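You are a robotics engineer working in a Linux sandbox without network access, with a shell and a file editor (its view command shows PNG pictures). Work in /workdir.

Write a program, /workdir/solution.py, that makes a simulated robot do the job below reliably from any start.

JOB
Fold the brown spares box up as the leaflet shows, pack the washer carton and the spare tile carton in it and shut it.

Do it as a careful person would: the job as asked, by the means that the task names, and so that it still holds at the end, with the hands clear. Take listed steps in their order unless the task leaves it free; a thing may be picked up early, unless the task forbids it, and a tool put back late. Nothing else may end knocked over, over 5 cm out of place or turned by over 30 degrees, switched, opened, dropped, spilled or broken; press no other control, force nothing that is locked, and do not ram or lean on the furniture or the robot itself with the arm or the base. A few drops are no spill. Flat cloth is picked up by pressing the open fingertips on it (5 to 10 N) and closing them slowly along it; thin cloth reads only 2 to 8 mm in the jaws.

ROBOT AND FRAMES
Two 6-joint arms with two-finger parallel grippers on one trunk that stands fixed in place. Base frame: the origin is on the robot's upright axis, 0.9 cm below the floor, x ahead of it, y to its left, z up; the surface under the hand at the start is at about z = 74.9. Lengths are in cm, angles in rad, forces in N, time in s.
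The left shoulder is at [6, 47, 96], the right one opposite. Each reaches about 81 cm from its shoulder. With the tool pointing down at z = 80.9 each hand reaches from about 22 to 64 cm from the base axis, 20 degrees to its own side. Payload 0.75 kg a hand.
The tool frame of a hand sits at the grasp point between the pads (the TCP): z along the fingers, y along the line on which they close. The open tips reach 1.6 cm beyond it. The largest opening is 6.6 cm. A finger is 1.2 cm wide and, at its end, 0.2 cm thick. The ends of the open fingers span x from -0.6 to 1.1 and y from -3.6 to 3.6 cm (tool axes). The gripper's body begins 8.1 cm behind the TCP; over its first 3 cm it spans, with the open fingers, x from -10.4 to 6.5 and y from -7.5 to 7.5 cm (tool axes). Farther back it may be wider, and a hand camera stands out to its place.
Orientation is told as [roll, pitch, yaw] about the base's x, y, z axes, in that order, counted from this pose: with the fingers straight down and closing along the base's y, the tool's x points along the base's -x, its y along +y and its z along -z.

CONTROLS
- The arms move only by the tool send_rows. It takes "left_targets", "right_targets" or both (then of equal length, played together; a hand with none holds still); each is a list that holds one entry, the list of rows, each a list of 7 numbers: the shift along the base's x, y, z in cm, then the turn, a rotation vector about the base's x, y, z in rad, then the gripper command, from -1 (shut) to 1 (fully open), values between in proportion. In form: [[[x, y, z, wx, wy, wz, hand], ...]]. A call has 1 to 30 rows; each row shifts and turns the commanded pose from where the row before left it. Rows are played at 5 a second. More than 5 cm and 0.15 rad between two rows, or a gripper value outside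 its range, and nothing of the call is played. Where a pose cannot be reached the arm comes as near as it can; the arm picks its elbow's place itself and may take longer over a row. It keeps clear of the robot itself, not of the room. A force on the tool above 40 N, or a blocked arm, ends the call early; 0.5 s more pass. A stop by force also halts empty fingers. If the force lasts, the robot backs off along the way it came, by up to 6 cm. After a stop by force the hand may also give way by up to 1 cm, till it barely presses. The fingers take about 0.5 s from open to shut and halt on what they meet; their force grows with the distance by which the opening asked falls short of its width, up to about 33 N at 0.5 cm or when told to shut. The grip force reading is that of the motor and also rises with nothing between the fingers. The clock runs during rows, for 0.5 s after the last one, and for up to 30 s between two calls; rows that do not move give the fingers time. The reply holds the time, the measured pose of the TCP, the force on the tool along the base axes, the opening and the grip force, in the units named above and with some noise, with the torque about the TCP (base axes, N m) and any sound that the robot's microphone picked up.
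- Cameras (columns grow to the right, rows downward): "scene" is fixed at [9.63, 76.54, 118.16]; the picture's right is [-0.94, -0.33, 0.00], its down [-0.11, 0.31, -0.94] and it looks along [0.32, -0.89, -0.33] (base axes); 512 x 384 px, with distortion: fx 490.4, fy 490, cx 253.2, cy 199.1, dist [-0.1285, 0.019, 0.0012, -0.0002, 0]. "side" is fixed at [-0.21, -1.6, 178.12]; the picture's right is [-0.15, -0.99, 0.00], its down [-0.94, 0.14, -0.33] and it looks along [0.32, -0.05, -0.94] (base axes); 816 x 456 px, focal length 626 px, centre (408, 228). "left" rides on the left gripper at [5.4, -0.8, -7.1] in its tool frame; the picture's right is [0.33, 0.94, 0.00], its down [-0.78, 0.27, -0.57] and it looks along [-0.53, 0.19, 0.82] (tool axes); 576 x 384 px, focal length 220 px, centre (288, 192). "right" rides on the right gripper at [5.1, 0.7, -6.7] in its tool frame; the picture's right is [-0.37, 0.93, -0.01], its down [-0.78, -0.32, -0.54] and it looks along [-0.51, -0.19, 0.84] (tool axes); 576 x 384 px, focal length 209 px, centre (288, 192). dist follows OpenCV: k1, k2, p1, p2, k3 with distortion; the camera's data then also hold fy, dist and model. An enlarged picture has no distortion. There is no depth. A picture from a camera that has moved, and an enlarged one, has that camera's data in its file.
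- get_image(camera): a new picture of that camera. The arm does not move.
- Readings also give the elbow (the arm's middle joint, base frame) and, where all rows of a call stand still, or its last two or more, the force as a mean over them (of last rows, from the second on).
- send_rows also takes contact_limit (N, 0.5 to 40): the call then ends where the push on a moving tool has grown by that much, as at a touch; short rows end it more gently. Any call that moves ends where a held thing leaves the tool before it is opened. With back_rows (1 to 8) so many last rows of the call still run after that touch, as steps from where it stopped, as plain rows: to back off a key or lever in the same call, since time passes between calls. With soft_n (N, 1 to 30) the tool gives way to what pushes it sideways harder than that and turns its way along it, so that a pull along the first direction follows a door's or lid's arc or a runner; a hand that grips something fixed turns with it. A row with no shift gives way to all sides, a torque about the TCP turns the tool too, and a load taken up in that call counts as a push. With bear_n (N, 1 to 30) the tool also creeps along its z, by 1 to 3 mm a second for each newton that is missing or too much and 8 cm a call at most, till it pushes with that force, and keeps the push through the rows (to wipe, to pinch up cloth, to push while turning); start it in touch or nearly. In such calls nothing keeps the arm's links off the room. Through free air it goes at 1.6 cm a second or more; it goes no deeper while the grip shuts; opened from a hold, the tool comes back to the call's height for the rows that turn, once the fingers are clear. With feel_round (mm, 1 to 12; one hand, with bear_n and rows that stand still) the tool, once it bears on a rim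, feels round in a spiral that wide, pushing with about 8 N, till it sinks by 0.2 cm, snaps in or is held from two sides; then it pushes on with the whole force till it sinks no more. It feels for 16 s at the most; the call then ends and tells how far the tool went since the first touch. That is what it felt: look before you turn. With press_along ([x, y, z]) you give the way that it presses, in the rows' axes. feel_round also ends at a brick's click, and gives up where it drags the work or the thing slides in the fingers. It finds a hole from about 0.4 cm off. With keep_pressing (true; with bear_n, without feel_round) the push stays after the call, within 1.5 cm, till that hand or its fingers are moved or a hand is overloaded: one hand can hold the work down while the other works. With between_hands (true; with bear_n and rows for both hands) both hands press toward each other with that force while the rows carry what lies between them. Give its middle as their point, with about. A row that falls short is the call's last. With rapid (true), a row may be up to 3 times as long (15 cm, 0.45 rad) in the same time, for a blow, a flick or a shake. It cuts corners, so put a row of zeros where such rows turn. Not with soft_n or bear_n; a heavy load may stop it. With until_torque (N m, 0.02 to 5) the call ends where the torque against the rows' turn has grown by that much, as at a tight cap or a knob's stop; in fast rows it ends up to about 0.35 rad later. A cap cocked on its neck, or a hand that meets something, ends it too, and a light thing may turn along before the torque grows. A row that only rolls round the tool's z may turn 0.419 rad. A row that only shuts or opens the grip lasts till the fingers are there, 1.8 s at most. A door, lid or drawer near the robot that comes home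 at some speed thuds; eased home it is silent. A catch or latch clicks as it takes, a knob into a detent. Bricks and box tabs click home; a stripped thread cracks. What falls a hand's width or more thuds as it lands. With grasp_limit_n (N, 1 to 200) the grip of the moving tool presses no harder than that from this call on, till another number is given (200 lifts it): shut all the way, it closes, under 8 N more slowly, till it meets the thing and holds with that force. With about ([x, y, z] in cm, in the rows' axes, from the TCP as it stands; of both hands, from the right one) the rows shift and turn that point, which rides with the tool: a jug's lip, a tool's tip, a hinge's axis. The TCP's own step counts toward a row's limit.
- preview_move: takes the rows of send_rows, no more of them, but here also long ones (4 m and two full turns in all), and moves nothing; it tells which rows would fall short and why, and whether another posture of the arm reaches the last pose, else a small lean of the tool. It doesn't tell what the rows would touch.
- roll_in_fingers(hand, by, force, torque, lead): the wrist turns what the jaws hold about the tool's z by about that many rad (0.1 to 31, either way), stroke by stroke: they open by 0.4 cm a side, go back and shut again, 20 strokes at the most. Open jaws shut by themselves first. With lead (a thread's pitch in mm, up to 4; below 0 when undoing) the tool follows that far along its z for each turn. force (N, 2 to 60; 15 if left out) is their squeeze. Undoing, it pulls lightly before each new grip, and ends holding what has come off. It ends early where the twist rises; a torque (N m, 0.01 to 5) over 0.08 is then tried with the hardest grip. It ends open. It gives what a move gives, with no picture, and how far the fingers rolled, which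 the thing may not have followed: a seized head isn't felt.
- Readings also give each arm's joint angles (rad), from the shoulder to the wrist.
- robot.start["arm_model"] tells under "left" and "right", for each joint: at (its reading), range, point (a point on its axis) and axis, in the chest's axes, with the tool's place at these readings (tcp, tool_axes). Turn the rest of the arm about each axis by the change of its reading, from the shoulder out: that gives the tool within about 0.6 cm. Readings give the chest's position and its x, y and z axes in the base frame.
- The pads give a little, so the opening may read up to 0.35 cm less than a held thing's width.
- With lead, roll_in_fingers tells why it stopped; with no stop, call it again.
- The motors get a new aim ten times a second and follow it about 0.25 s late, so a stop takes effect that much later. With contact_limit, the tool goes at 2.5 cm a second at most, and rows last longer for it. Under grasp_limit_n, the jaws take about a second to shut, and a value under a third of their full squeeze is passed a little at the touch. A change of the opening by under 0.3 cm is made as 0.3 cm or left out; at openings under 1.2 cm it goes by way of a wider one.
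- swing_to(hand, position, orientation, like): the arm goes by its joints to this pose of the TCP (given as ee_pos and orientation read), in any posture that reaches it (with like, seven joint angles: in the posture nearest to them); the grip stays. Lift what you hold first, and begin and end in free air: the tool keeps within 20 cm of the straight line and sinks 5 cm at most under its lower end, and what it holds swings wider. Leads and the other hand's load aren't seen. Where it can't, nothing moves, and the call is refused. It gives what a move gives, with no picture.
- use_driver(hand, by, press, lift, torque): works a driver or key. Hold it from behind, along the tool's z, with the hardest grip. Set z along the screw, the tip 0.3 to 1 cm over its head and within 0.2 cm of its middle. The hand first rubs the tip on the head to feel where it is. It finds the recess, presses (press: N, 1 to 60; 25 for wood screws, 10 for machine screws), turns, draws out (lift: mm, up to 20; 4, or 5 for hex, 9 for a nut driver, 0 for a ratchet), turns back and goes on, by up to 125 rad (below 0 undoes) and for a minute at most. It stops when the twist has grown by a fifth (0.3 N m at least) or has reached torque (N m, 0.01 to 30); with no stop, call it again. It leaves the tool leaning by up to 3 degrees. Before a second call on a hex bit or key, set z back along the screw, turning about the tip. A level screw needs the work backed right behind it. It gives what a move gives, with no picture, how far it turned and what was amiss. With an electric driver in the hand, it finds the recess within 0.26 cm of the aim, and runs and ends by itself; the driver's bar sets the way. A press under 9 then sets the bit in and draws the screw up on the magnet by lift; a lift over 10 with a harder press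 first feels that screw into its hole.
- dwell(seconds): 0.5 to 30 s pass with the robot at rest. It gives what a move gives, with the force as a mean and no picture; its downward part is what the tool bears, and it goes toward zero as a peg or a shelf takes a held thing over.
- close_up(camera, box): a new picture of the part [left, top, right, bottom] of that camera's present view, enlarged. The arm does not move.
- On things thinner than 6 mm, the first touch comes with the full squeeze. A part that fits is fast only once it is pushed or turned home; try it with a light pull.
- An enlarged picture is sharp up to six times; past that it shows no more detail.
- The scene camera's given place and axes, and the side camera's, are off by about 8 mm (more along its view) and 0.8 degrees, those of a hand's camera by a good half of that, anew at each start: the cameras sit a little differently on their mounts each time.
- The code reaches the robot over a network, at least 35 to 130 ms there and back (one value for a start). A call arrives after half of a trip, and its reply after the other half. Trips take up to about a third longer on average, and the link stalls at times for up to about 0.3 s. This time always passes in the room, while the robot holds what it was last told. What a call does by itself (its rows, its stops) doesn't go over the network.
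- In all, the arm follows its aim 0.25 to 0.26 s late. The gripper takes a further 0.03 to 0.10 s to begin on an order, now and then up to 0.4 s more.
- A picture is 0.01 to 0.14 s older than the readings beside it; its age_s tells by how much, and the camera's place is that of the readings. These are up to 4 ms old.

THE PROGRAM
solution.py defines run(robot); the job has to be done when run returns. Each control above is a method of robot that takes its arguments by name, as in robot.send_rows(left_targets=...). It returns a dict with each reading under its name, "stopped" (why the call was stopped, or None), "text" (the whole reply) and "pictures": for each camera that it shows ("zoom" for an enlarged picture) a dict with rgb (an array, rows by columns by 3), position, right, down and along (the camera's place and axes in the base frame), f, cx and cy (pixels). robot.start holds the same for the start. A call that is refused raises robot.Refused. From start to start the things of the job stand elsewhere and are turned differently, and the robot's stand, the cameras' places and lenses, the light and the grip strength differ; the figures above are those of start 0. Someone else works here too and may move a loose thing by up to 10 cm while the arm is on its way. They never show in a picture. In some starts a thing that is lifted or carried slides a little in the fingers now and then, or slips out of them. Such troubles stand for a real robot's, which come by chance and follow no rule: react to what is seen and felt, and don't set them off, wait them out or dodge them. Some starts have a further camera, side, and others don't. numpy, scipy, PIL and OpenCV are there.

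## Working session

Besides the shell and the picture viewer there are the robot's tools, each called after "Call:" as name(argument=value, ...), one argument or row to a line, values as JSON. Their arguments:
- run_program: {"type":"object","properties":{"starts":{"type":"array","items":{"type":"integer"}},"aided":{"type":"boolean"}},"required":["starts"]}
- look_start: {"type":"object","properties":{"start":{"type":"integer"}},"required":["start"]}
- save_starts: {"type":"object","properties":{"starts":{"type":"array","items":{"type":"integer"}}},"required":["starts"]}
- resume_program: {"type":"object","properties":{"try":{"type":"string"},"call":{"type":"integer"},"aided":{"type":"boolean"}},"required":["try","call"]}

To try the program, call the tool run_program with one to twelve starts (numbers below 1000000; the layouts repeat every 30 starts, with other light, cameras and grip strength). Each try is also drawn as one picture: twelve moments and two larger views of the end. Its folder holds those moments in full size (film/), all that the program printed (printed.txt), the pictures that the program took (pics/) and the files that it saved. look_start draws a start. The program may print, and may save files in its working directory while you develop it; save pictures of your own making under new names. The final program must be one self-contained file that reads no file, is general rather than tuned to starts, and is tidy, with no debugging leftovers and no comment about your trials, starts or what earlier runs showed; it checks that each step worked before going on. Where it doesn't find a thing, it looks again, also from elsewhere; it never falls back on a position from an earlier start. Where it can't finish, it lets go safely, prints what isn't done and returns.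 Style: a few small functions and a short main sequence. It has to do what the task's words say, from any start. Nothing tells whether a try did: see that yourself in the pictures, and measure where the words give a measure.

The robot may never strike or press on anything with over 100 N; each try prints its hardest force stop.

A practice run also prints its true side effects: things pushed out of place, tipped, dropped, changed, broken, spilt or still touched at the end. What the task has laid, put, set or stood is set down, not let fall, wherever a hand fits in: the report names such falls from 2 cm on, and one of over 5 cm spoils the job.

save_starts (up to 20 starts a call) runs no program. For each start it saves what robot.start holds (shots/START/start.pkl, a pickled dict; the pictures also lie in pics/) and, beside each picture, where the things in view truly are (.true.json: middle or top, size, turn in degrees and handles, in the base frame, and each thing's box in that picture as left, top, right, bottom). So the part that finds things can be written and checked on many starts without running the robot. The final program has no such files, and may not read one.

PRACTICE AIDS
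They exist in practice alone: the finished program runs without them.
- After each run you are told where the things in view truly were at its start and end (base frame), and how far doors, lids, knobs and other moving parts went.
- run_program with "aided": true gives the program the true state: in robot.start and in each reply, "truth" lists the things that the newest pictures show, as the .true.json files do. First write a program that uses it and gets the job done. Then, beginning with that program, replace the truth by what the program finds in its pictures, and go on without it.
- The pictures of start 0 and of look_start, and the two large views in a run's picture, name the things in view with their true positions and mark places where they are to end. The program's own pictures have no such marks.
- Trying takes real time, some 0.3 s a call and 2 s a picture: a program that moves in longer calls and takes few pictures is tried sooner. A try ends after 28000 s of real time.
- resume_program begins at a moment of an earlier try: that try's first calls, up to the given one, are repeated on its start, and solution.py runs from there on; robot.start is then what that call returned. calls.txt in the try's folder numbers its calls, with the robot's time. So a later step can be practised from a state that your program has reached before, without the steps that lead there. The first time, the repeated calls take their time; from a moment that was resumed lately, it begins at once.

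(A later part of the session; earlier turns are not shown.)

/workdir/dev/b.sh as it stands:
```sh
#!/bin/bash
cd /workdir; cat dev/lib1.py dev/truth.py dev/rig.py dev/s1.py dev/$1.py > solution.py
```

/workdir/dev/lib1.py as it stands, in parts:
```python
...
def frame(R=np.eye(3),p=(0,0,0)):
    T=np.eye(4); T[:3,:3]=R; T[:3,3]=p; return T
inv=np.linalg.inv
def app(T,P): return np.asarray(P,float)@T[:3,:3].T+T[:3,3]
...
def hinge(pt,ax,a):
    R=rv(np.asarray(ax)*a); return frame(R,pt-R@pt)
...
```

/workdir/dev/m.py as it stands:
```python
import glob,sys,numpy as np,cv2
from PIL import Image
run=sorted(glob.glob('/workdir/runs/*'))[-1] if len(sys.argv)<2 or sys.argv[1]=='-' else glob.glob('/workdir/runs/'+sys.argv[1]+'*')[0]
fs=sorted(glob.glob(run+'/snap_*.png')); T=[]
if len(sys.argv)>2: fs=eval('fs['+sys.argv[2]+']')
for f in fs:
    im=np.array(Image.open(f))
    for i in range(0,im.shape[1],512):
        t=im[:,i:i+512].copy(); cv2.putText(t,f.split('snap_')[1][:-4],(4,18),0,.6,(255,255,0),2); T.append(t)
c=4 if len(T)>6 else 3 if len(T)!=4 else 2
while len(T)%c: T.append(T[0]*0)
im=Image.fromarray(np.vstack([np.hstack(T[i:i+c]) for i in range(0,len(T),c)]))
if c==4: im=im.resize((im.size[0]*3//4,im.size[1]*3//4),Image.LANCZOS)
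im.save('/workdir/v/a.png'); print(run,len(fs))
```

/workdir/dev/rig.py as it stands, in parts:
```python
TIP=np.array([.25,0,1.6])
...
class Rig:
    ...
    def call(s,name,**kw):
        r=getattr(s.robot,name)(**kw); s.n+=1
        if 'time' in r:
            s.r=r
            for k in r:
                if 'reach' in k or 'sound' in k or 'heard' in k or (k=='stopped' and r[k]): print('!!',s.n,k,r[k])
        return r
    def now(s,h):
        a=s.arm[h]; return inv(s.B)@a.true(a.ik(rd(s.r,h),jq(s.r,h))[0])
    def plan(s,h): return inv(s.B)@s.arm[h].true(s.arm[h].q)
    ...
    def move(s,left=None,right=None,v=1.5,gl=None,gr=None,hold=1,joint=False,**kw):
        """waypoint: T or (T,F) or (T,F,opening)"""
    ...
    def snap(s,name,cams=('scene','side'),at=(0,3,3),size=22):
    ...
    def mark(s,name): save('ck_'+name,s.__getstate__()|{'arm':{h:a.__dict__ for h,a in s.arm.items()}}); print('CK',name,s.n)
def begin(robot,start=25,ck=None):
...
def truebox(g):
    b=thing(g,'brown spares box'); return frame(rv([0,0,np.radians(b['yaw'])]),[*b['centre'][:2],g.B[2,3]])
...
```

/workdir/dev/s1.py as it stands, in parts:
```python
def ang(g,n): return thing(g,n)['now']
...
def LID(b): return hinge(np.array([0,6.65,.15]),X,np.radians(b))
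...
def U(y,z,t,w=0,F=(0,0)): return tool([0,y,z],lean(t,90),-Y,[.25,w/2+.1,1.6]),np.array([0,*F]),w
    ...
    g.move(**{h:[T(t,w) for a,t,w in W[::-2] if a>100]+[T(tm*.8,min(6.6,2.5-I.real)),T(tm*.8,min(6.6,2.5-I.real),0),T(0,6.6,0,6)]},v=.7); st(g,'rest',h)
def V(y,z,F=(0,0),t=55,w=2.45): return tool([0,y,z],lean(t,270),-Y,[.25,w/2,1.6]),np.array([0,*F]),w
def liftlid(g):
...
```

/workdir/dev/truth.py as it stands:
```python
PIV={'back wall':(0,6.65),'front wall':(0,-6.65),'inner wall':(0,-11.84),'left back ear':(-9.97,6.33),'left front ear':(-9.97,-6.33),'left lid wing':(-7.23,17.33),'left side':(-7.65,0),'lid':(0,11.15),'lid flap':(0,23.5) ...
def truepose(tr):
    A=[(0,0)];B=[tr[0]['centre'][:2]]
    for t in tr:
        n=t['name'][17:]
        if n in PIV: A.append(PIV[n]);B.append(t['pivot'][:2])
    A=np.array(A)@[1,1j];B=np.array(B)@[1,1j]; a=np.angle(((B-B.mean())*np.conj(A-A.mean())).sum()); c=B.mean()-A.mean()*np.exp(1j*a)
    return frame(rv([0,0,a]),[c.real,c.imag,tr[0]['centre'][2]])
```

Call:
resume_program(
  try="056_start25",
  call=312,
  aided=true,
)

```text
start 25: the program ran to its end; ended at 966 s after 35 calls; force stops 0; side effects: spares box flap is still touched; picture: runs/058_start25/film.png
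truly, at the start (base frame, cm): brown spares box middle [33.1, -1.1, 73.2], turned -98.0 degrees; washer carton middle [30.9, 19.5, 74.0], turned 36.0 degrees; brown spares box inside top [33.2, -1.1, 73.3], turned -98.0 degrees; spare tile carton middle [42.1, 13.7, 74.0], turned 139.0 degrees; brown spares box right side middle [31.6, -10.9, 73.2], turned to -0.0 degrees (shut 90.0, open 0.0); brown spares box back wall middle [41.9, -2.4, 73.2], turned to -0.0 degrees (shut 90.0, open 0.0); brown spares box right back ear middle [40.4, -12.1, 73.2], turned to 0.0 degrees (shut 90.0, open 0.0); brown spares box front wall middle [24.2, 0.3, 73.2], turned to -0.0 degrees (shut 90.0, open 0.0); brown spares box right front ear middle [22.5, -9.5, 73.2], turned to -0.0 degrees (shut 90.0, open 0.0); brown spares box wall top middle [21.7, 0.6, 73.2], turned to -0.0 degrees (shut 90.0, open 0.0); brown spares box left side middle [34.5, 8.8, 73.2], turned to -0.0 degrees (shut 90.0, open 0.0); brown spares box left back ear middle [43.3, 7.4, 73.2], turned to 0.0 degrees (shut 90.0, open 0.0); brown spares box lid middle [50.2, -3.6, 73.2], turned to -0.0 degrees (shut 90.0, open 0.0); brown spares box right lid wing middle [49.2, -12.4, 73.2], turned to 0.0 degrees (shut 90.0, open 0.0); brown spares box inner wall middle [19.2, 1.0, 73.2], turned to 0.0 degrees (shut 90.0, open 0.0); leaflet middle [62.8, 29.7, 86.3], turned -92.0 degrees
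truly, at the end (base frame, cm): brown spares box middle [35.9, 4.8, 73.2], turned -179.0 degrees; washer carton middle [33.0, 3.9, 74.3], turned -91.0 degrees; brown spares box inside top [35.9, 4.6, 73.3], turned -179.0 degrees; spare tile carton middle [38.7, 3.9, 74.3], turned 90.0 degrees; brown spares box lid flap middle [35.8, 11.8, 79.7], turned to 1.8 degrees (shut 90.0, open 0.0); brown spares box wall top middle [35.8, 11.2, 77.7], turned to 84.9 degrees (shut 90.0, open 0.0); brown spares box front wall middle [35.8, 11.5, 75.4], turned to 89.4 degrees (shut 90.0, open 0.0); brown spares box inner wall middle [35.8, 10.8, 75.5], turned to 94.1 degrees (shut 90.0, open 0.0); brown spares box lid middle [35.9, 4.0, 78.6], turned to 84.9 degrees (shut 90.0, open 0.0); brown spares box back wall middle [35.9, -2.0, 75.4], turned to 86.4 degrees (shut 90.0, open 0.0); brown spares box left back ear middle [41.1, -1.5, 75.4], turned to 89.3 degrees (shut 90.0, open 0.0); brown spares box right back ear middle [30.8, -1.6, 75.4], turned to 89.3 degrees (shut 90.0, open 0.0); brown spares box left lid wing middle [42.9, 4.6, 77.0], turned to 95.6 degrees (shut 90.0, open 0.0); brown spares box right lid wing middle [28.8, 4.4, 77.0], turned to 95.1 degrees (shut 90.0, open 0.0); brown spares box right side middle [28.2, 4.7, 75.4], turned to 90.1 degrees (shut 90.0, open 0.0); brown spares box left side middle [43.6, 4.9, 75.4], turned to 89.2 degrees (shut 90.0, open 0.0)
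truly, parts that move: brown spares box right side turns from 90 (shut) to 0 (open) degrees: -0 at the start, -0 to 90.2 on the way, 90.1 at the end; brown spares box back wall turns from 90 (shut) to 0 (open) degrees: -0 at the start, -0.1 to 90.7 on the way, 86.4 at the end; brown spares box right back ear turns from 90 (shut) to 0 (open) degrees: 0 at the start, 0 to 92.4 on the way, 89.3 at the end; brown spares box front wall turns from 90 (shut) to 0 (open) degrees: -0 at the start, -0 to 90.6 on the way, 89.4 at the end; brown spares box right front ear turns from 90 (shut) to 0 (open) degrees: -0 at the start, -0 to -0 on the way, -0 at the end; brown spares box wall top turns from 90 (shut) to 0 (open) degrees: -0 at the start, -0 to 84.9 on the way, 84.9 at the end; brown spares box left side turns from 90 (shut) to 0 (open) degrees: -0 at the start, -0 to 89.2 on the way, 89.2 at the end; brown spares box left back ear turns from 90 (shut) to 0 (open) degrees: 0 at the start, 0 to 92.2 on the way, 89.3 at the end
6 LS=89 L=4 LF=56 RBE=88 RLW=96 RS=90 WT=82
325 held [ 0.   -0.1   0.15] 179.0 0 BW=38 FW=89 IW=97 LBE=86 LLW=96 LS=89 L=4 LF=56 RBE=88 RLW=96 RS=90 WT=82
CK n2 325
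326 a [0.   0.   0.15] 179.0 0 BW=91 FW=89 IW=97 LBE=90 LLW=96 LS=89 L=59 LF=48 RBE=90 RLW=96 RS=90 WT=82
[-1.01 -5.92  5.25] [-1.22 -5.8   5.24] 3.52 [-0.52  2.31  7.38] [-0.43  7.09  3.28] [-1.5, 0.5, 15.1] [-2.2, -4.7, 5.6]
329 b [0.   0.   0.15] 179.0 0 BW=90 FW=89 IW=97 LBE=90 LLW=96 LS=89 L=60 LF=46 RBE=90 RLW=96 RS=90 WT=82
[  0.11 -11.98   7.01] [ -0. -12.   7.] 2.42 [-0.51  2.29  7.35] [-0.45  7.06  3.27] [1.0, -0.5, 0.8] [-1.6, -2.1, 1.6]
CK o 331
332 b2 [0.   0.   0.15] 179.0 0 BW=90 FW=89 IW=97 LBE=90 LLW=96 LS=89 L=68 LF=55 RBE=90 RLW=96 RS=90 WT=82
[ 0.07 -8.86  5.6 ] [ 0.   -8.84  5.63] 2.44 [-0.54  2.3   7.33] [-0.49  7.06  3.27] [-0.8, 0.6, 2.5] [-0.7, -0.7, 0.4]
gap 0.164848762815077
334 c [ 0.1  -0.26  0.15] 179.0 0 BW=91 FW=91 IW=97 LBE=90 LLW=96 LS=89 L=59 LF=71 RBE=90 RLW=96 RS=90 WT=82
[ 0.02 -7.    3.68] [ 0.   -6.8   3.75] 2.51 [-0.39  1.71  7.56] [-0.35  6.49  3.41] [-4.8, 16.0, 4.7] [0.7, -10.6, 3.2]
336 d [ 0.   -0.26  0.15] 179.0 0 BW=91 FW=91 IW=97 LBE=92 LLW=96 LS=89 L=59 LF=51 RBE=92 RLW=96 RS=90 WT=82
[-0.13 -6.96  2.32] [ 0.  -6.8  2.3] 2.55 [-0.39  1.72  7.58] [-0.36  6.53  3.41] [-2.3, 13.3, 6.6] [1.1, -11.1, 1.6]
338 e [-0.3  -0.37  0.15] 179.0 0 BW=91 FW=89 IW=94 LBE=92 LLW=96 LS=89 L=64 LF=46 RBE=92 RLW=96 RS=90 WT=85
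[-0.46 -7.23  2.34] [ 0.  -6.8  2.3] 2.44 [-0.88  1.55  7.04] [-0.84  6.95  4.49] [-1.3, 8.7, 7.2] [-9.4, -18.2, 20.9]
340 f [-0.39 -0.77  0.15] -180.0 0 BW=87 FW=89 IW=94 LBE=89 LLW=96 LS=89 L=76 LF=14 RBE=89 RLW=96 RS=90 WT=85
[  0.1  -10.09   4.86] [  0. -10.   5.] 2.42 [-0.91  1.18  6.31] [-0.82  6.41  3.81] [1.9, -2.2, -4.4] [-0.4, -3.2, 5.5]
342 g [-0.2  -0.37  0.15] -179.0 0 BW=87 FW=89 IW=94 LBE=89 LLW=96 LS=89 L=93 LF=-26 RBE=89 RLW=95 RS=90 WT=85
[  0.1  -10.12   4.96] [  0. -10.   5.] 2.42 [-0.66  1.47  4.85] [-0.56  6.84  3.32] [1.4, -1.3, -3.1] [-1.0, -3.4, 11.2]
CK p 343
344 free [-0.3  -0.37  0.15] -179.0 0 BW=86 FW=89 IW=94 LBE=89 LLW=96 LS=89 L=85 LF=2 RBE=89 RLW=95 RS=90 WT=85
[  0.1  -10.11   5.01] [  0. -10.   5.] 2.44 [-0.9   2.52 12.63] [-0.78  7.84 11.14] [1.5, -1.9, -2.1] [-0.5, 1.5, -2.1]
346 later [-0.3  -0.37  0.15] -179.0 0 BW=86 FW=89 IW=94 LBE=89 LLW=96 LS=89 L=85 LF=2 RBE=89 RLW=95 RS=90 WT=85
[  0.1  -10.11   5.02] [  0. -10.   5.] 2.44 [-0.91  2.51 12.64] [-0.79  7.83 11.15] [2.1, -1.7, -2.1] [0.3, 0.7, -2.1]
```

```bash
cd /workdir && cat > dev/e19.py <<'EOF'
def run(robot):
    g=begin(robot,ck='058_start25/ck_o')
    def C(e,F=(0,0),a=5.3):
        e=np.radians(e); p=np.array([6.65-a*np.cos(e)+.15*np.sin(e),4.8+a*np.sin(e)]); d=p-[6.8,3.2]
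        return U(*p,np.degrees(np.arctan2(d[1],-d[0])),np.hypot(*d)-.1,F)
    def P(e,th,F=(0,0),o=0,r=2.4):
        H=LID(90)@hinge(np.array([0,11.15,.15]),X,np.radians(90-e))@hinge(np.array([0,23.5,.15]),X,np.radians(th)); return V(*(app(H,[0,23.5+r,-o])[1:]-[1.5,2.12]),F)
    def s(t):
        b,l,f=ang(g,'back wall'),ang(g,' lid'),ang(g,'lid flap'); H=truebox(g)@LID(b)@hinge(np.array([0,11.15,.15]),X,np.radians(l))@hinge(np.array([0,23.5,.15]),X,np.radians(f))
        print(t,b,l,f,'tip on flap',app(inv(H)@g.B@g.now('left'),[.25,-g.r['left_opening']/2-.2,1.6])-[0,23.5,0],'err',app(g.now('left'),TIP)-app(g.plan('left'),TIP),app(inv(g.B),truebox(g)[:3,3]),g.r['left_ft_force'])
    e=180-ang(g,'back wall')-ang(g,' lid'); th=ang(g,'lid flap')
    g.move([P(e,th,o=1.2),P(e,th)],v=.5); s('land'); g.move(P(21,th+6,(0,-1)),v=.5); s('b2'); R=g.plan('right')
    for t,f in((62,1),(70,2),(78,2.5),(86,3.5),(94,4.5),(102,5.5)):
        g.move(P(21,t,(f,-.7)),(R,-f*Y-Z),v=.3); s(t)
        if t in(70,86,102): g.snap(str(t),('left','scene'),at=(0,-4,6),size=8)
    g.move(V(-6.8,3.9,(8,0)),(R,-8*Y-Z),v=.3); s('c')
    for z in(3.4,2.9,2.3): g.move(V(-6.8,z,(7,-2)),v=.3); s(z)
    g.snap('d',('left','scene'),at=(0,-4,6),size=8); g.mark('q')
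EOF
dev/b.sh e19
```

```text
(no output)
```

Call:
resume_program(
  try="058_start25",
  call=331,
  aided=true,
)

```text
start 25: the program ran to its end; ended at 934 s after 20 calls; force stops 1, the hardest at 40 N; side effects: spares box back is still touched; spares box lid is still touched; spares box flap is still touched; picture: runs/059_start25/film.png
truly, at the start (base frame, cm): brown spares box middle [33.1, -1.1, 73.2], turned -98.0 degrees; washer carton middle [30.9, 19.5, 74.0], turned 36.0 degrees; brown spares box inside top [33.2, -1.1, 73.3], turned -98.0 degrees; spare tile carton middle [42.1, 13.7, 74.0], turned 139.0 degrees; brown spares box right side middle [31.6, -10.9, 73.2], turned to -0.0 degrees (shut 90.0, open 0.0); brown spares box back wall middle [41.9, -2.4, 73.2], turned to -0.0 degrees (shut 90.0, open 0.0); brown spares box right back ear middle [40.4, -12.1, 73.2], turned to 0.0 degrees (shut 90.0, open 0.0); brown spares box front wall middle [24.2, 0.3, 73.2], turned to -0.0 degrees (shut 90.0, open 0.0); brown spares box right front ear middle [22.5, -9.5, 73.2], turned to -0.0 degrees (shut 90.0, open 0.0); brown spares box wall top middle [21.7, 0.6, 73.2], turned to -0.0 degrees (shut 90.0, open 0.0); brown spares box left side middle [34.5, 8.8, 73.2], turned to -0.0 degrees (shut 90.0, open 0.0); brown spares box left back ear middle [43.3, 7.4, 73.2], turned to 0.0 degrees (shut 90.0, open 0.0); brown spares box lid middle [50.2, -3.6, 73.2], turned to -0.0 degrees (shut 90.0, open 0.0); brown spares box right lid wing middle [49.2, -12.4, 73.2], turned to 0.0 degrees (shut 90.0, open 0.0); brown spares box inner wall middle [19.2, 1.0, 73.2], turned to 0.0 degrees (shut 90.0, open 0.0); leaflet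 middle [62.8, 29.7, 86.3], turned -92.0 degrees
truly, at the end (base frame, cm): brown spares box middle [35.6, 4.9, 73.2], turned 179.0 degrees; washer carton middle [32.7, 3.9, 74.3], turned -93.0 degrees; brown spares box inside top [35.6, 4.7, 73.3], turned 179.0 degrees; spare tile carton middle [38.5, 3.8, 74.3], turned 88.0 degrees; brown spares box wall top middle [35.8, 11.1, 77.6], turned to 93.8 degrees (shut 90.0, open 0.0); brown spares box lid flap middle [35.7, 9.0, 82.5], turned to 109.0 degrees (shut 90.0, open 0.0); brown spares box lid middle [35.6, 3.4, 81.0], turned to 57.0 degrees (shut 90.0, open 0.0); brown spares box front wall middle [35.8, 11.5, 75.4], turned to 90.6 degrees (shut 90.0, open 0.0); brown spares box inner wall middle [35.8, 10.8, 75.4], turned to 85.4 degrees (shut 90.0, open 0.0); brown spares box back wall middle [35.5, -1.8, 75.4], turned to 90.5 degrees (shut 90.0, open 0.0); brown spares box left back ear middle [40.6, -1.6, 75.4], turned to 90.0 degrees (shut 90.0, open 0.0); brown spares box right back ear middle [30.4, -1.3, 75.4], turned to 90.0 degrees (shut 90.0, open 0.0); brown spares box left lid wing middle [42.6, 4.4, 79.7], turned to 96.4 degrees (shut 90.0, open 0.0); brown spares box right lid wing middle [28.6, 4.7, 79.7], turned to 95.8 degrees (shut 90.0, open 0.0); brown spares box left side middle [43.3, 4.7, 75.4], turned to 89.7 degrees (shut 90.0, open 0.0); brown spares box right side middle [28.0, 5.0, 75.4], turned to 90.1 degrees (shut 90.0, open 0.0)
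truly, parts that move: brown spares box right side turns from 90 (shut) to 0 (open) degrees: -0 at the start, -0 to 90.2 on the way, 90.1 at the end; brown spares box back wall turns from 90 (shut) to 0 (open) degrees: -0 at the start, -0 to 90.6 on the way, 90.5 at the end; brown spares box right back ear turns from 90 (shut) to 0 (open) degrees: 0 at the start, 0 to 90.1 on the way, 90 at the end; brown spares box front wall turns from 90 (shut) to 0 (open) degrees: -0 at the start, -0 to 90.8 on the way, 90.6 at the end; brown spares box right front ear turns from 90 (shut) to 0 (open) degrees: -0 at the start, -0 to -0 on the way, -0 at the end; brown spares box wall top turns from 90 (shut) to 0 (open) degrees: -0 at the start, -0 to 93.8 on the way, 93.8 at the end; brown spares box left side turns from 90 (shut) to 0 (open) degrees: -0 at the start, -0 to 89.7 on the way, 89.7 at the end; brown spares box left back ear turns from 90 (shut) to 0 (open) degrees: 0 at the start, 0 to 90 on the way, 90 at the end
land 90.5 60.1 46.5 tip on flap [-0.14  2.3  -0.2 ] err [-0.13  0.02  0.17] [0. 0. 0.] [-2.6, 1.6, 1.1]
b2 90.5 67.8 53.6 tip on flap [ 0.07  2.55 -0.  ] err [ 0.08 -0.09 -0.02] [0. 0. 0.] [-0.1, -0.6, 2.3]
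62 89.8 68.2 61.6 tip on flap [0.06 2.55 0.03] err [ 0.06 -0.03  0.07] [0. 0. 0.] [-3.2, 2.6, 3.0]
70 89.6 67.3 71.7 tip on flap [0.02 2.55 0.05] err [0.03 0.15 0.22] [0. 0. 0.] [0.0, 2.5, 1.9]
78 89.2 67.2 79.5 tip on flap [0.04 2.61 0.02] err [0.04 0.16 0.3 ] [0. 0. 0.] [-3.4, 4.2, 3.0]
86 88.9 67.3 88.9 tip on flap [0.04 2.6  0.06] err [0.04 0.21 0.29] [ 0.  -0.1  0. ] [-1.7, 4.1, 3.4]
94 88.9 61.0 100.4 tip on flap [0.17 3.89 0.31] err [0.16 0.43 0.24] [ 0.  -0.2  0. ] [-3.0, 5.3, 3.5]
102 90.5 57.6 109.0 tip on flap [0.14 3.97 0.34] err [0.14 0.56 0.47] [ 0.01 -0.3   0.  ] [-1.7, 4.2, 2.6]
c 90.5 57.6 113.5 tip on flap [0.14 4.11 0.39] err [0.13 0.82 1.01] [ 0.01 -0.3   0.  ] [-3.1, 9.5, 9.3]
3.4 90.5 57.5 112.0 tip on flap [0.12 4.23 0.55] err [0.11 0.88 1.41] [ 0.01 -0.3   0.  ] [-5.3, 13.9, 19.2]
2.9 90.6 57.5 110.9 tip on flap [0.12 4.28 0.66] err [0.1  0.92 1.84] [ 0.01 -0.3   0.  ] [-8.3, 16.5, 22.1]
!! 349 stopped stopped in row 3 (left hand): the force on the tool passed its limit at 40 N (the readings are from after the stop); the commanded pose is now the measured one
2.3 90.5 57.0 109.0 tip on flap [0.06 4.29 0.8 ] err [0. 0. 0.] [ 0.01 -0.3   0.  ] [-2.9, 4.0, 4.5]
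CK q 351
```

```bash
cd /workdir && python3 dev/m.py
```

```text
/workdir/runs/059_start25 4
```

View /workdir/v/a.png

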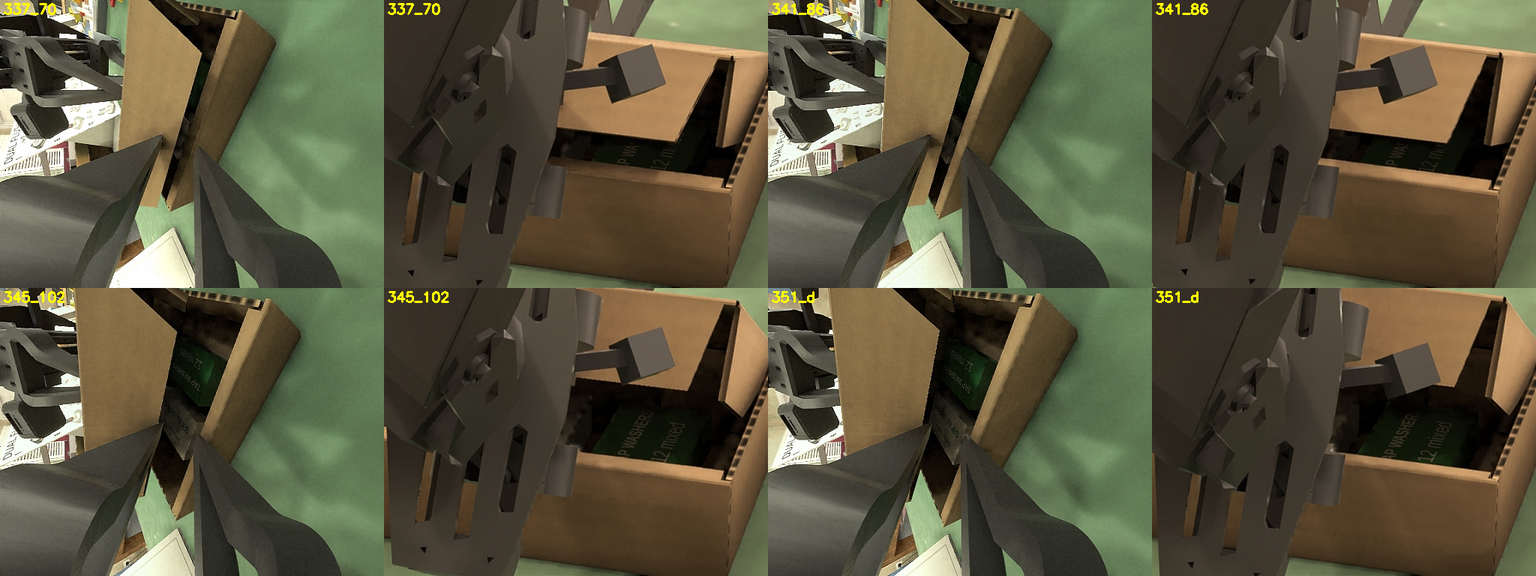

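```bash
cd /workdir && python3 - <<'EOF'
s=open('dev/e19.py').read()
s=s[:s.index("    e=180-")]+'''    def r(t): print(t,*app(g.now('right'),[[.25,g.r['right_opening']/2+.1,1.6],[.25,-g.r['right_opening']/2,1.6]]),g.r['right_ft_force'])
    g.move(right=C(19,(0,-3)),v=.3); s('low'); r('')
    e=180-ang(g,'back wall')-ang(g,' lid'); th=ang(g,'lid flap'); g.B=truebox(g)
    g.move([P(e,th,o=1.2),P(e,th)],v=.5); s('land'); R=g.plan('right')
    for t,f in((70,1),(86,2),(94,3),(102,4)):
        g.move(P(20,t,(f,-.7)),(R,-f*Y-3*Z),v=.3); s(t)
    g.move(V(-6.8,3.9,(7,0)),(R,-7*Y-3*Z),v=.3); s('c'); r(''); g.snap('c',('left','scene'),at=(0,-4,6),size=8)
    for z,e in((3.4,16),(2.9,13),(2.5,10)): g.move(V(-6.8,z,(6,-2)),C(e,(-6,-3)),v=.3); s(z); r('')
    g.snap('d',('left','scene'),at=(0,-4,6),size=8); g.mark('q')
    g.move(V(-6.8,2.7),C(8,(0,-3)),v=.3); s('relax'); g.move(V(-9,4.3)); s('off'); g.move(V(-13,7))
    g.move(right=C(-1,(0,-10)),hold=3); s('g'); r(''); g.mark('p'); g.move(right=[g.now('right'),frame(p=[0,1,8])@g.now('right')],v=.5); s('free'); g.snap('free',('left','scene'),at=(0,-4,6),size=12); g.call('dwell',seconds=30); s('later')
'''
open('dev/e19.py','w').write(s)
EOF
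dev/b.sh e19
```

```text
(no output)
```

Call:
resume_program(
  try="058_start25",
  call=331,
  aided=true,
)

```text
start 25: the program ran to its end; ended at 972 s after 22 calls; force stops 1, the hardest at 40 N; side effects: spares box lid is still touched; picture: runs/060_start25/film.png
truly, at the start (base frame, cm): brown spares box middle [33.1, -1.1, 73.2], turned -98.0 degrees; washer carton middle [30.9, 19.5, 74.0], turned 36.0 degrees; brown spares box inside top [33.2, -1.1, 73.3], turned -98.0 degrees; spare tile carton middle [42.1, 13.7, 74.0], turned 139.0 degrees; brown spares box right side middle [31.6, -10.9, 73.2], turned to -0.0 degrees (shut 90.0, open 0.0); brown spares box back wall middle [41.9, -2.4, 73.2], turned to -0.0 degrees (shut 90.0, open 0.0); brown spares box right back ear middle [40.4, -12.1, 73.2], turned to 0.0 degrees (shut 90.0, open 0.0); brown spares box front wall middle [24.2, 0.3, 73.2], turned to -0.0 degrees (shut 90.0, open 0.0); brown spares box right front ear middle [22.5, -9.5, 73.2], turned to -0.0 degrees (shut 90.0, open 0.0); brown spares box wall top middle [21.7, 0.6, 73.2], turned to -0.0 degrees (shut 90.0, open 0.0); brown spares box left side middle [34.5, 8.8, 73.2], turned to -0.0 degrees (shut 90.0, open 0.0); brown spares box left back ear middle [43.3, 7.4, 73.2], turned to 0.0 degrees (shut 90.0, open 0.0); brown spares box lid middle [50.2, -3.6, 73.2], turned to -0.0 degrees (shut 90.0, open 0.0); brown spares box right lid wing middle [49.2, -12.4, 73.2], turned to 0.0 degrees (shut 90.0, open 0.0); brown spares box inner wall middle [19.2, 1.0, 73.2], turned to 0.0 degrees (shut 90.0, open 0.0); leaflet middle [62.8, 29.7, 86.3], turned -92.0 degrees
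truly, at the end (base frame, cm): brown spares box middle [35.7, 4.8, 73.2], turned 178.0 degrees; washer carton middle [32.8, 3.9, 74.3], turned -94.0 degrees; brown spares box inside top [35.7, 4.6, 73.3], turned 178.0 degrees; spare tile carton middle [38.6, 3.7, 74.3], turned 87.0 degrees; brown spares box lid flap middle [35.7, 4.7, 88.1], turned to 39.1 degrees (shut 90.0, open 0.0); brown spares box lid middle [35.5, -0.4, 82.4], turned to 58.5 degrees (shut 90.0, open 0.0); brown spares box wall top middle [35.9, 11.1, 77.7], turned to 82.1 degrees (shut 90.0, open 0.0); brown spares box left lid wing middle [42.6, 0.9, 81.7], turned to 95.6 degrees (shut 90.0, open 0.0); brown spares box front wall middle [36.0, 11.4, 75.4], turned to 89.4 degrees (shut 90.0, open 0.0); brown spares box inner wall middle [35.9, 10.7, 75.5], turned to 96.9 degrees (shut 90.0, open 0.0); brown spares box right lid wing middle [28.6, 1.4, 81.7], turned to 95.3 degrees (shut 90.0, open 0.0); brown spares box back wall middle [35.5, -2.8, 75.2], turned to 64.9 degrees (shut 90.0, open 0.0); brown spares box left back ear middle [40.7, -1.8, 75.5], turned to 87.4 degrees (shut 90.0, open 0.0); brown spares box right back ear middle [30.4, -1.5, 75.4], turned to 88.0 degrees (shut 90.0, open 0.0); brown spares box left side middle [43.4, 4.5, 75.4], turned to 88.8 degrees (shut 90.0, open 0.0); brown spares box right side middle [28.1, 5.0, 75.4], turned to 90.1 degrees (shut 90.0, open 0.0)
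truly, parts that move: brown spares box right side turns from 90 (shut) to 0 (open) degrees: -0 at the start, -0 to 90.2 on the way, 90.1 at the end; brown spares box back wall turns from 90 (shut) to 0 (open) degrees: -0 at the start, -0 to 90.5 on the way, 64.9 at the end; brown spares box right back ear turns from 90 (shut) to 0 (open) degrees: 0 at the start, 0 to 90 on the way, 88 at the end; brown spares box front wall turns from 90 (shut) to 0 (open) degrees: -0 at the start, -0 to 90.6 on the way, 89.4 at the end; brown spares box right front ear turns from 90 (shut) to 0 (open) degrees: -0 at the start, -0 to -0 on the way, -0 at the end; brown spares box wall top turns from 90 (shut) to 0 (open) degrees: -0 at the start, -0 to 82.1 on the way, 82.1 at the end; brown spares box left side turns from 90 (shut) to 0 (open) degrees: -0 at the start, -0 to 88.8 on the way, 88.8 at the end; brown spares box left back ear turns from 90 (shut) to 0 (open) degrees: 0 at the start, 0 to 90 on the way, 87.4 at the end
low 90.5 72.8 46.5 tip on flap [ 0.11  4.07 -3.36] err [0.14 0.02 0.04] [0. 0. 0.] [1.8, -0.5, 1.8]
 [-0.56  1.96  6.26] [-0.49  6.99  2.99] [-1.1, -3.7, 3.3]
land 90.5 72.8 46.5 tip on flap [-0.08  2.28 -0.14] err [-0.07  0.01  0.13] [0. 0. 0.] [-2.3, 1.9, 2.1]
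70 90.1 73.8 51.8 tip on flap [-0.01  1.58 -0.  ] err [-0.01  0.04  0.09] [0. 0. 0.] [-2.4, 3.0, 2.5]
86 87.8 77.1 60.8 tip on flap [-0.04  1.34  0.05] err [-0.04 -0.02  0.18] [0. 0. 0.] [-1.9, 4.3, 2.8]
94 87.3 77.3 74.8 tip on flap [-0.03  1.35  0.04] err [-0.02 -0.06  0.15] [0. 0. 0.] [-3.4, 6.4, 3.9]
102 85.6 79.3 72.4 tip on flap [-0.07  1.36  0.05] err [-0.05 -0.29  0.19] [0. 0. 0.] [-3.9, 10.8, 5.6]
c 85.5 79.3 73.7 tip on flap [-0.04  1.36  0.08] err [-0.24 -0.26  0.66] [-0.1  0.1  0. ] [-5.5, 18.3, 11.7]
 [-0.5   2.01  6.21] [-0.45  7.16  2.91] [-2.2, -13.9, 5.2]
3.4 85.5 79.5 72.0 tip on flap [-0.13  1.38  0.08] err [-0.44 -0.12  1.08] [-0.31  0.29  0.  ] [-7.2, 20.8, 19.2]
 [-0.7   2.18  6.15] [-0.65  7.39  3.12] [-5.2, -17.5, 7.7]
2.9 85.5 79.6 71.8 tip on flap [-0.08  1.37  0.11] err [-0.49 -0.09  1.54] [-0.41  0.29  0.  ] [-9.3, 24.4, 23.8]
 [-0.78  2.21  6.13] [-0.74  7.45  3.38] [-7.2, -21.8, 11.2]
!! 343 stopped stopped in row 3 (left hand): the force on the tool passed its limit at 40 N (the readings are from after the stop); the commanded pose is now the measured one
2.5 85.6 79.4 71.8 tip on flap [-0.06  1.36  0.06] err [0. 0. 0.] [-0.41  0.29  0.  ] [-2.7, 2.9, 3.1]
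 [-0.81  2.03  6.28] [-0.77  7.42  3.64] [1.7, -0.1, 1.0]
CK q 345
relax 85.6 79.7 70.5 tip on flap [-0.13  1.46  0.05] err [-0.85  0.13  1.68] [-0.71  0.69  0.  ] [-7.4, 13.0, 16.6]
off 88.9 75.0 50.5 tip on flap [-0.03  2.06 -0.26] err [-0.26  0.24  0.79] [-0.1 -0.2  0. ] [1.9, -2.0, -2.1]
g 87.7 87.1 38.5 tip on flap [ 0.01  2.37 -6.47] err [-0.29  0.32  0.83] [-0.1 -0.1  0. ] [2.4, -0.9, -2.6]
 [-0.3   1.46  5.27] [-0.26  7.01  3.68] [-1.5, -3.7, 4.6]
CK p 349
free 64.9 58.5 39.1 tip on flap [-0.   10.79  8.31] err [-0.3   0.32  0.83] [-0.1 -0.2  0. ] [2.1, -1.8, -3.5]
later 64.9 58.5 39.1 tip on flap [ 0.01 10.79  8.31] err [-0.29  0.32  0.83] [-0.1 -0.2  0. ] [2.6, -1.4, -3.6]
```

```bash
cd /workdir && python3 dev/m.py
```

```text
/workdir/runs/060_start25 3
```

View /workdir/v/a.png

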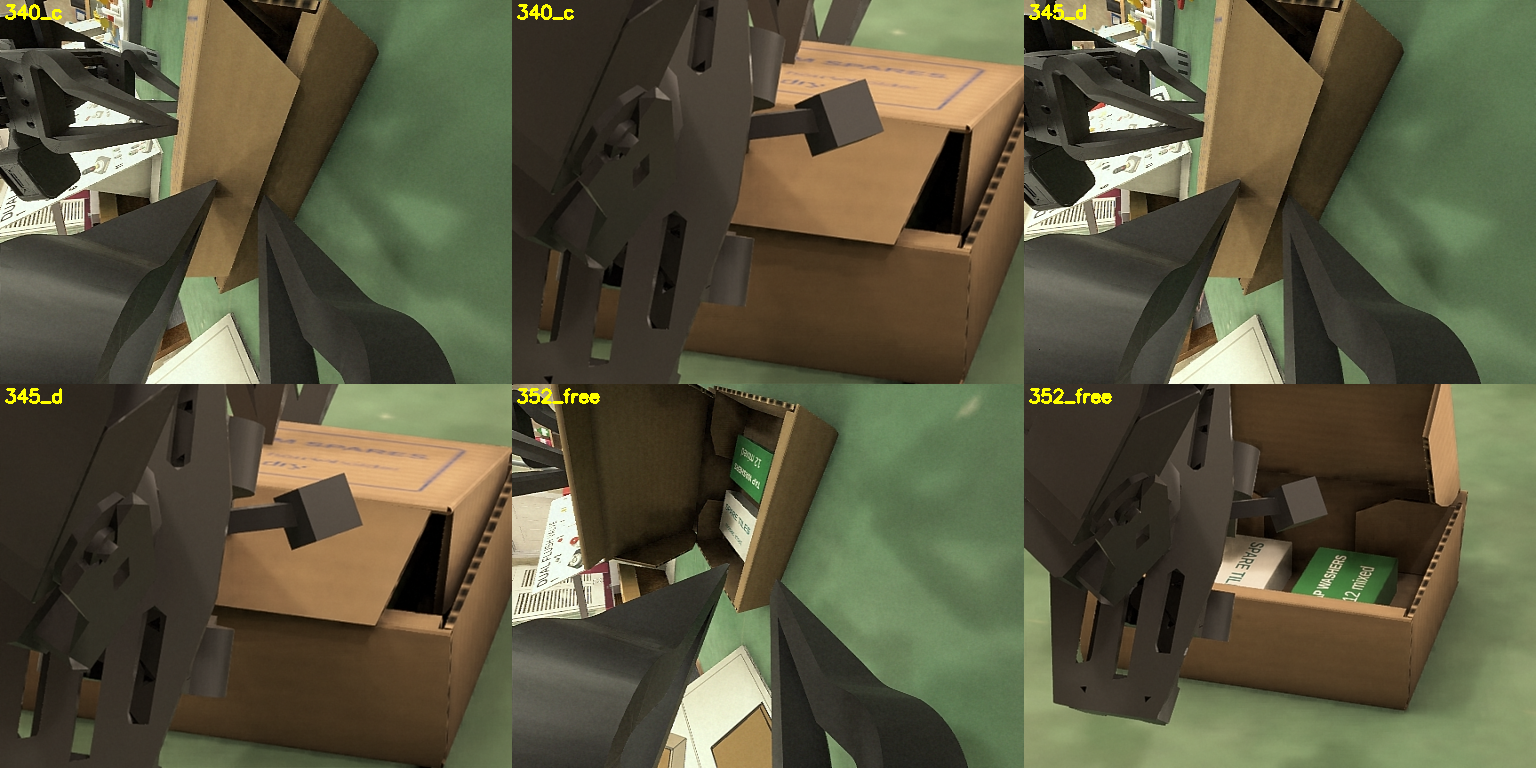

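```bash
cd /workdir && sed -i 's/def V(y,z,F=(0,0),t=55,w=2.45)/def V(y,z,F=(0,0),t=58,w=2.75)/' dev/s1.py && python3 - <<'EOF'
s=open('dev/e19.py').read()
s=s.replace('r=2.4','r=2.9').replace('[1.5,2.12]','[1.56,2.5]')
s=s[:s.index("    g.move(right=C(19")]+'''    E=lambda:180-ang(g,'back wall')-ang(g,' lid'); c=22
    for i in range(4):
        g.move(right=C(c,(0,-1.5)),v=.3); s('low'); r('')
        if abs(E()-21)<1: break
        c+=21-E()
    e=E(); th=ang(g,'lid flap'); g.B=truebox(g)
    g.move([P(e,th,o=1.2),P(e,th)],v=.5); s('land'); R=g.plan('right')
    for t,f in((70,1),(86,2),(94,2.5),(102,3)):
        g.move(P(e,t,(f,-.7)),(R,-f*Y-1.5*Z),v=.3); s(t)
    g.move(V(-6.8,3.5,(6,0)),(R,-6*Y-1.5*Z),v=.3); s('c'); r(''); g.snap('c',('left','scene'),at=(0,-4,6),size=8)
    for z,e in((3.1,16),(2.8,13),(2.5,10)): g.move(V(-6.8,z,(5,-1)),C(e,(-5,-2)),v=.3); s(z); r('')
    g.snap('d',('left','scene'),at=(0,-4,6),size=8); g.mark('q')
    g.move(V(-6.8,2.7),C(8,(0,-2)),v=.3); s('relax'); g.move(V(-9,4.3)); s('off'); g.move(V(-13,7))
    g.move(right=C(-1,(0,-10)),hold=3); s('g'); r(''); g.mark('p'); g.move(right=[g.now('right'),frame(p=[0,1,8])@g.now('right')],v=.5); s('free'); g.snap('free',('left','scene'),at=(0,-4,6),size=12); g.call('dwell',seconds=30); s('later')
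'''
open('dev/e19.py','w').write(s)
EOF
dev/b.sh e19
```

```text
(no output)
```

Call:
resume_program(
  try="058_start25",
  call=331,
  aided=true,
)

```text
start 25: the program ran to its end; ended at 971 s after 23 calls; force stops 0; side effects: none; picture: runs/061_start25/film.png
truly, at the start (base frame, cm): brown spares box middle [33.1, -1.1, 73.2], turned -98.0 degrees; washer carton middle [30.9, 19.5, 74.0], turned 36.0 degrees; brown spares box inside top [33.2, -1.1, 73.3], turned -98.0 degrees; spare tile carton middle [42.1, 13.7, 74.0], turned 139.0 degrees; brown spares box right side middle [31.6, -10.9, 73.2], turned to -0.0 degrees (shut 90.0, open 0.0); brown spares box back wall middle [41.9, -2.4, 73.2], turned to -0.0 degrees (shut 90.0, open 0.0); brown spares box right back ear middle [40.4, -12.1, 73.2], turned to 0.0 degrees (shut 90.0, open 0.0); brown spares box front wall middle [24.2, 0.3, 73.2], turned to -0.0 degrees (shut 90.0, open 0.0); brown spares box right front ear middle [22.5, -9.5, 73.2], turned to -0.0 degrees (shut 90.0, open 0.0); brown spares box wall top middle [21.7, 0.6, 73.2], turned to -0.0 degrees (shut 90.0, open 0.0); brown spares box left side middle [34.5, 8.8, 73.2], turned to -0.0 degrees (shut 90.0, open 0.0); brown spares box left back ear middle [43.3, 7.4, 73.2], turned to 0.0 degrees (shut 90.0, open 0.0); brown spares box lid middle [50.2, -3.6, 73.2], turned to -0.0 degrees (shut 90.0, open 0.0); brown spares box right lid wing middle [49.2, -12.4, 73.2], turned to 0.0 degrees (shut 90.0, open 0.0); brown spares box inner wall middle [19.2, 1.0, 73.2], turned to 0.0 degrees (shut 90.0, open 0.0); leaflet middle [62.8, 29.7, 86.3], turned -92.0 degrees
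truly, at the end (base frame, cm): brown spares box middle [35.8, 4.9, 73.2], turned 179.0 degrees; brown spares box inside top [35.7, 4.7, 73.3], turned 179.0 degrees; brown spares box wall top middle [35.9, 11.2, 77.7], turned to 82.1 degrees (shut 90.0, open 0.0); brown spares box front wall middle [35.9, 11.6, 75.4], turned to 89.4 degrees (shut 90.0, open 0.0); brown spares box inner wall middle [35.9, 10.9, 75.5], turned to 96.9 degrees (shut 90.0, open 0.0); brown spares box lid middle [35.7, 4.2, 77.3], turned to 95.6 degrees (shut 90.0, open 0.0); brown spares box lid flap middle [35.8, 10.4, 75.2], turned to 84.0 degrees (shut 90.0, open 0.0); brown spares box back wall middle [35.6, -1.9, 75.4], turned to 87.4 degrees (shut 90.0, open 0.0); brown spares box right back ear middle [30.5, -1.4, 75.4], turned to 89.4 degrees (shut 90.0, open 0.0); brown spares box left side middle [43.4, 4.8, 75.4], turned to 89.7 degrees (shut 90.0, open 0.0); brown spares box right lid wing middle [28.7, 4.5, 75.6], turned to 95.6 degrees (shut 90.0, open 0.0); brown spares box right side middle [28.1, 5.0, 75.4], turned to 90.1 degrees (shut 90.0, open 0.0); leaflet middle [62.8, 29.7, 86.3], turned -92.0 degrees; valve housing middle [38.0, -33.2, 76.2], turned -68.0 degrees; plunger tube middle [45.9, -33.5, 77.4], turned -60.0 degrees; yellow float middle [25.5, -32.8, 74.5], turned -76.0 degrees
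truly, parts that move: brown spares box right side turns from 90 (shut) to 0 (open) degrees: -0 at the start, -0 to 90.2 on the way, 90.1 at the end; brown spares box back wall turns from 90 (shut) to 0 (open) degrees: -0 at the start, -0 to 90.6 on the way, 87.4 at the end; brown spares box right back ear turns from 90 (shut) to 0 (open) degrees: 0 at the start, 0 to 90 on the way, 89.4 at the end; brown spares box front wall turns from 90 (shut) to 0 (open) degrees: -0 at the start, -0 to 90.5 on the way, 89.4 at the end; brown spares box right front ear turns from 90 (shut) to 0 (open) degrees: -0 at the start, -0 to -0 on the way, -0 at the end; brown spares box wall top turns from 90 (shut) to 0 (open) degrees: -0 at the start, -0 to 82.1 on the way, 82.1 at the end; brown spares box left side turns from 90 (shut) to 0 (open) degrees: -0 at the start, -0 to 89.7 on the way, 89.7 at the end; brown spares box left back ear turns from 90 (shut) to 0 (open) degrees: 0 at the start, 0 to 90 on the way, 89.4 at the end
low 90.6 66.5 46.5 tip on flap [ 0.21  5.25 -1.88] err [0.14 0.02 0.04] [-0.1 -0.1  0. ] [1.7, -0.5, 1.8]
 [-0.58  1.96  6.79] [-0.52  7.07  3.14] [-1.5, -4.2, 3.4]
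low 90.6 68.9 46.5 tip on flap [ 0.21  4.77 -2.45] err [0.14 0.02 0.04] [-0.1 -0.1  0. ] [1.7, 1.4, 1.1]
 [-0.58  1.87  6.61] [-0.55  7.07  3.09] [-2.2, -3.7, 2.3]
land 90.6 68.9 46.5 tip on flap [-0.15  2.79 -0.07] err [-0.14  0.05  0.11] [0. 0. 0.] [-1.5, 1.8, 1.0]
70 90.0 70.2 63.7 tip on flap [-0.23  2.69  0.03] err [-0.11 -0.04  0.18] [0.1 0.  0. ] [-1.7, 2.2, 3.2]
86 88.8 71.3 78.9 tip on flap [-0.24  2.66  0.08] err [-0.13 -0.01  0.2 ] [0.1 0.  0. ] [-2.2, 3.2, 1.9]
94 87.6 73.5 86.2 tip on flap [-0.19  2.44  0.09] err [-0.09  0.08  0.17] [0.1 0.  0. ] [-1.7, 5.0, 3.5]
102 85.7 75.3 95.0 tip on flap [-0.35  2.4   0.06] err [-0.24 -0.04  0.21] [ 0.1 -0.2  0. ] [-1.9, 7.3, 2.9]
c 88.0 72.7 102.1 tip on flap [-0.4   2.51  0.04] err [-0.29 -0.11  0.23] [ 0.1 -0.1  0. ] [-3.3, 10.8, 3.6]
 [-0.31  1.76  6.59] [-0.26  6.79  3.18] [-0.5, -6.7, 2.7]
3.1 90.5 73.6 108.0 tip on flap [-0.37  2.41  0.02] err [-0.27 -0.04  0.  ] [0.1 0.  0. ] [-0.9, 7.2, 1.4]
 [-0.26  1.57  6.28] [-0.23  6.78  3.18] [-2.9, -8.1, 3.5]
2.8 90.5 76.2 108.9 tip on flap [-0.38  2.1   0.02] err [-0.28 -0.05  0.08] [0.1 0.  0. ] [-0.6, 6.4, 1.6]
 [-0.25  1.48  6.02] [-0.23  6.79  3.19] [-2.5, -8.7, 3.7]
2.5 90.5 78.9 109.0 tip on flap [-0.23  1.94 -0.02] err [-0.12 -0.13 -0.01] [0.1 0.  0. ] [-1.2, 6.6, 1.0]
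 [-0.28  1.35  5.79] [-0.25  6.79  3.2 ] [-3.7, -9.1, 2.7]
CK q 346
relax 86.6 86.9 90.7 tip on flap [-0.51  0.73 -0.01] err [-0.39 -0.31  0.12] [0.1 0.  0. ] [1.6, 0.8, -3.7]
off 86.7 86.9 90.7 tip on flap [-0.04 -0.62 -2.06] err [ 0.07 -0.03  0.05] [0.1 0.  0. ] [2.6, -2.7, -3.1]
g 87.6 95.5 84.1 tip on flap [-0.15 -5.38 -5.95] err [-0.03  0.05  0.14] [ 0.1 -0.1  0. ] [2.3, -1.4, -3.0]
 [-0.36  1.48  4.53] [-0.29  7.    2.99] [-3.1, -4.5, 10.5]
CK p 350
free 87.4 95.6 84.0 tip on flap [ 0.05 -5.35 -5.88] err [-0.03  0.05  0.14] [-0.1 -0.2  0. ] [1.2, -1.1, -3.6]
later 87.4 95.6 84.0 tip on flap [ 0.05 -5.35 -5.89] err [-0.03  0.04  0.14] [-0.1 -0.2  0. ] [2.1, -1.7, -3.2]
```

```bash
cd /workdir && python3 dev/m.py
```

```text
/workdir/runs/061_start25 3
```

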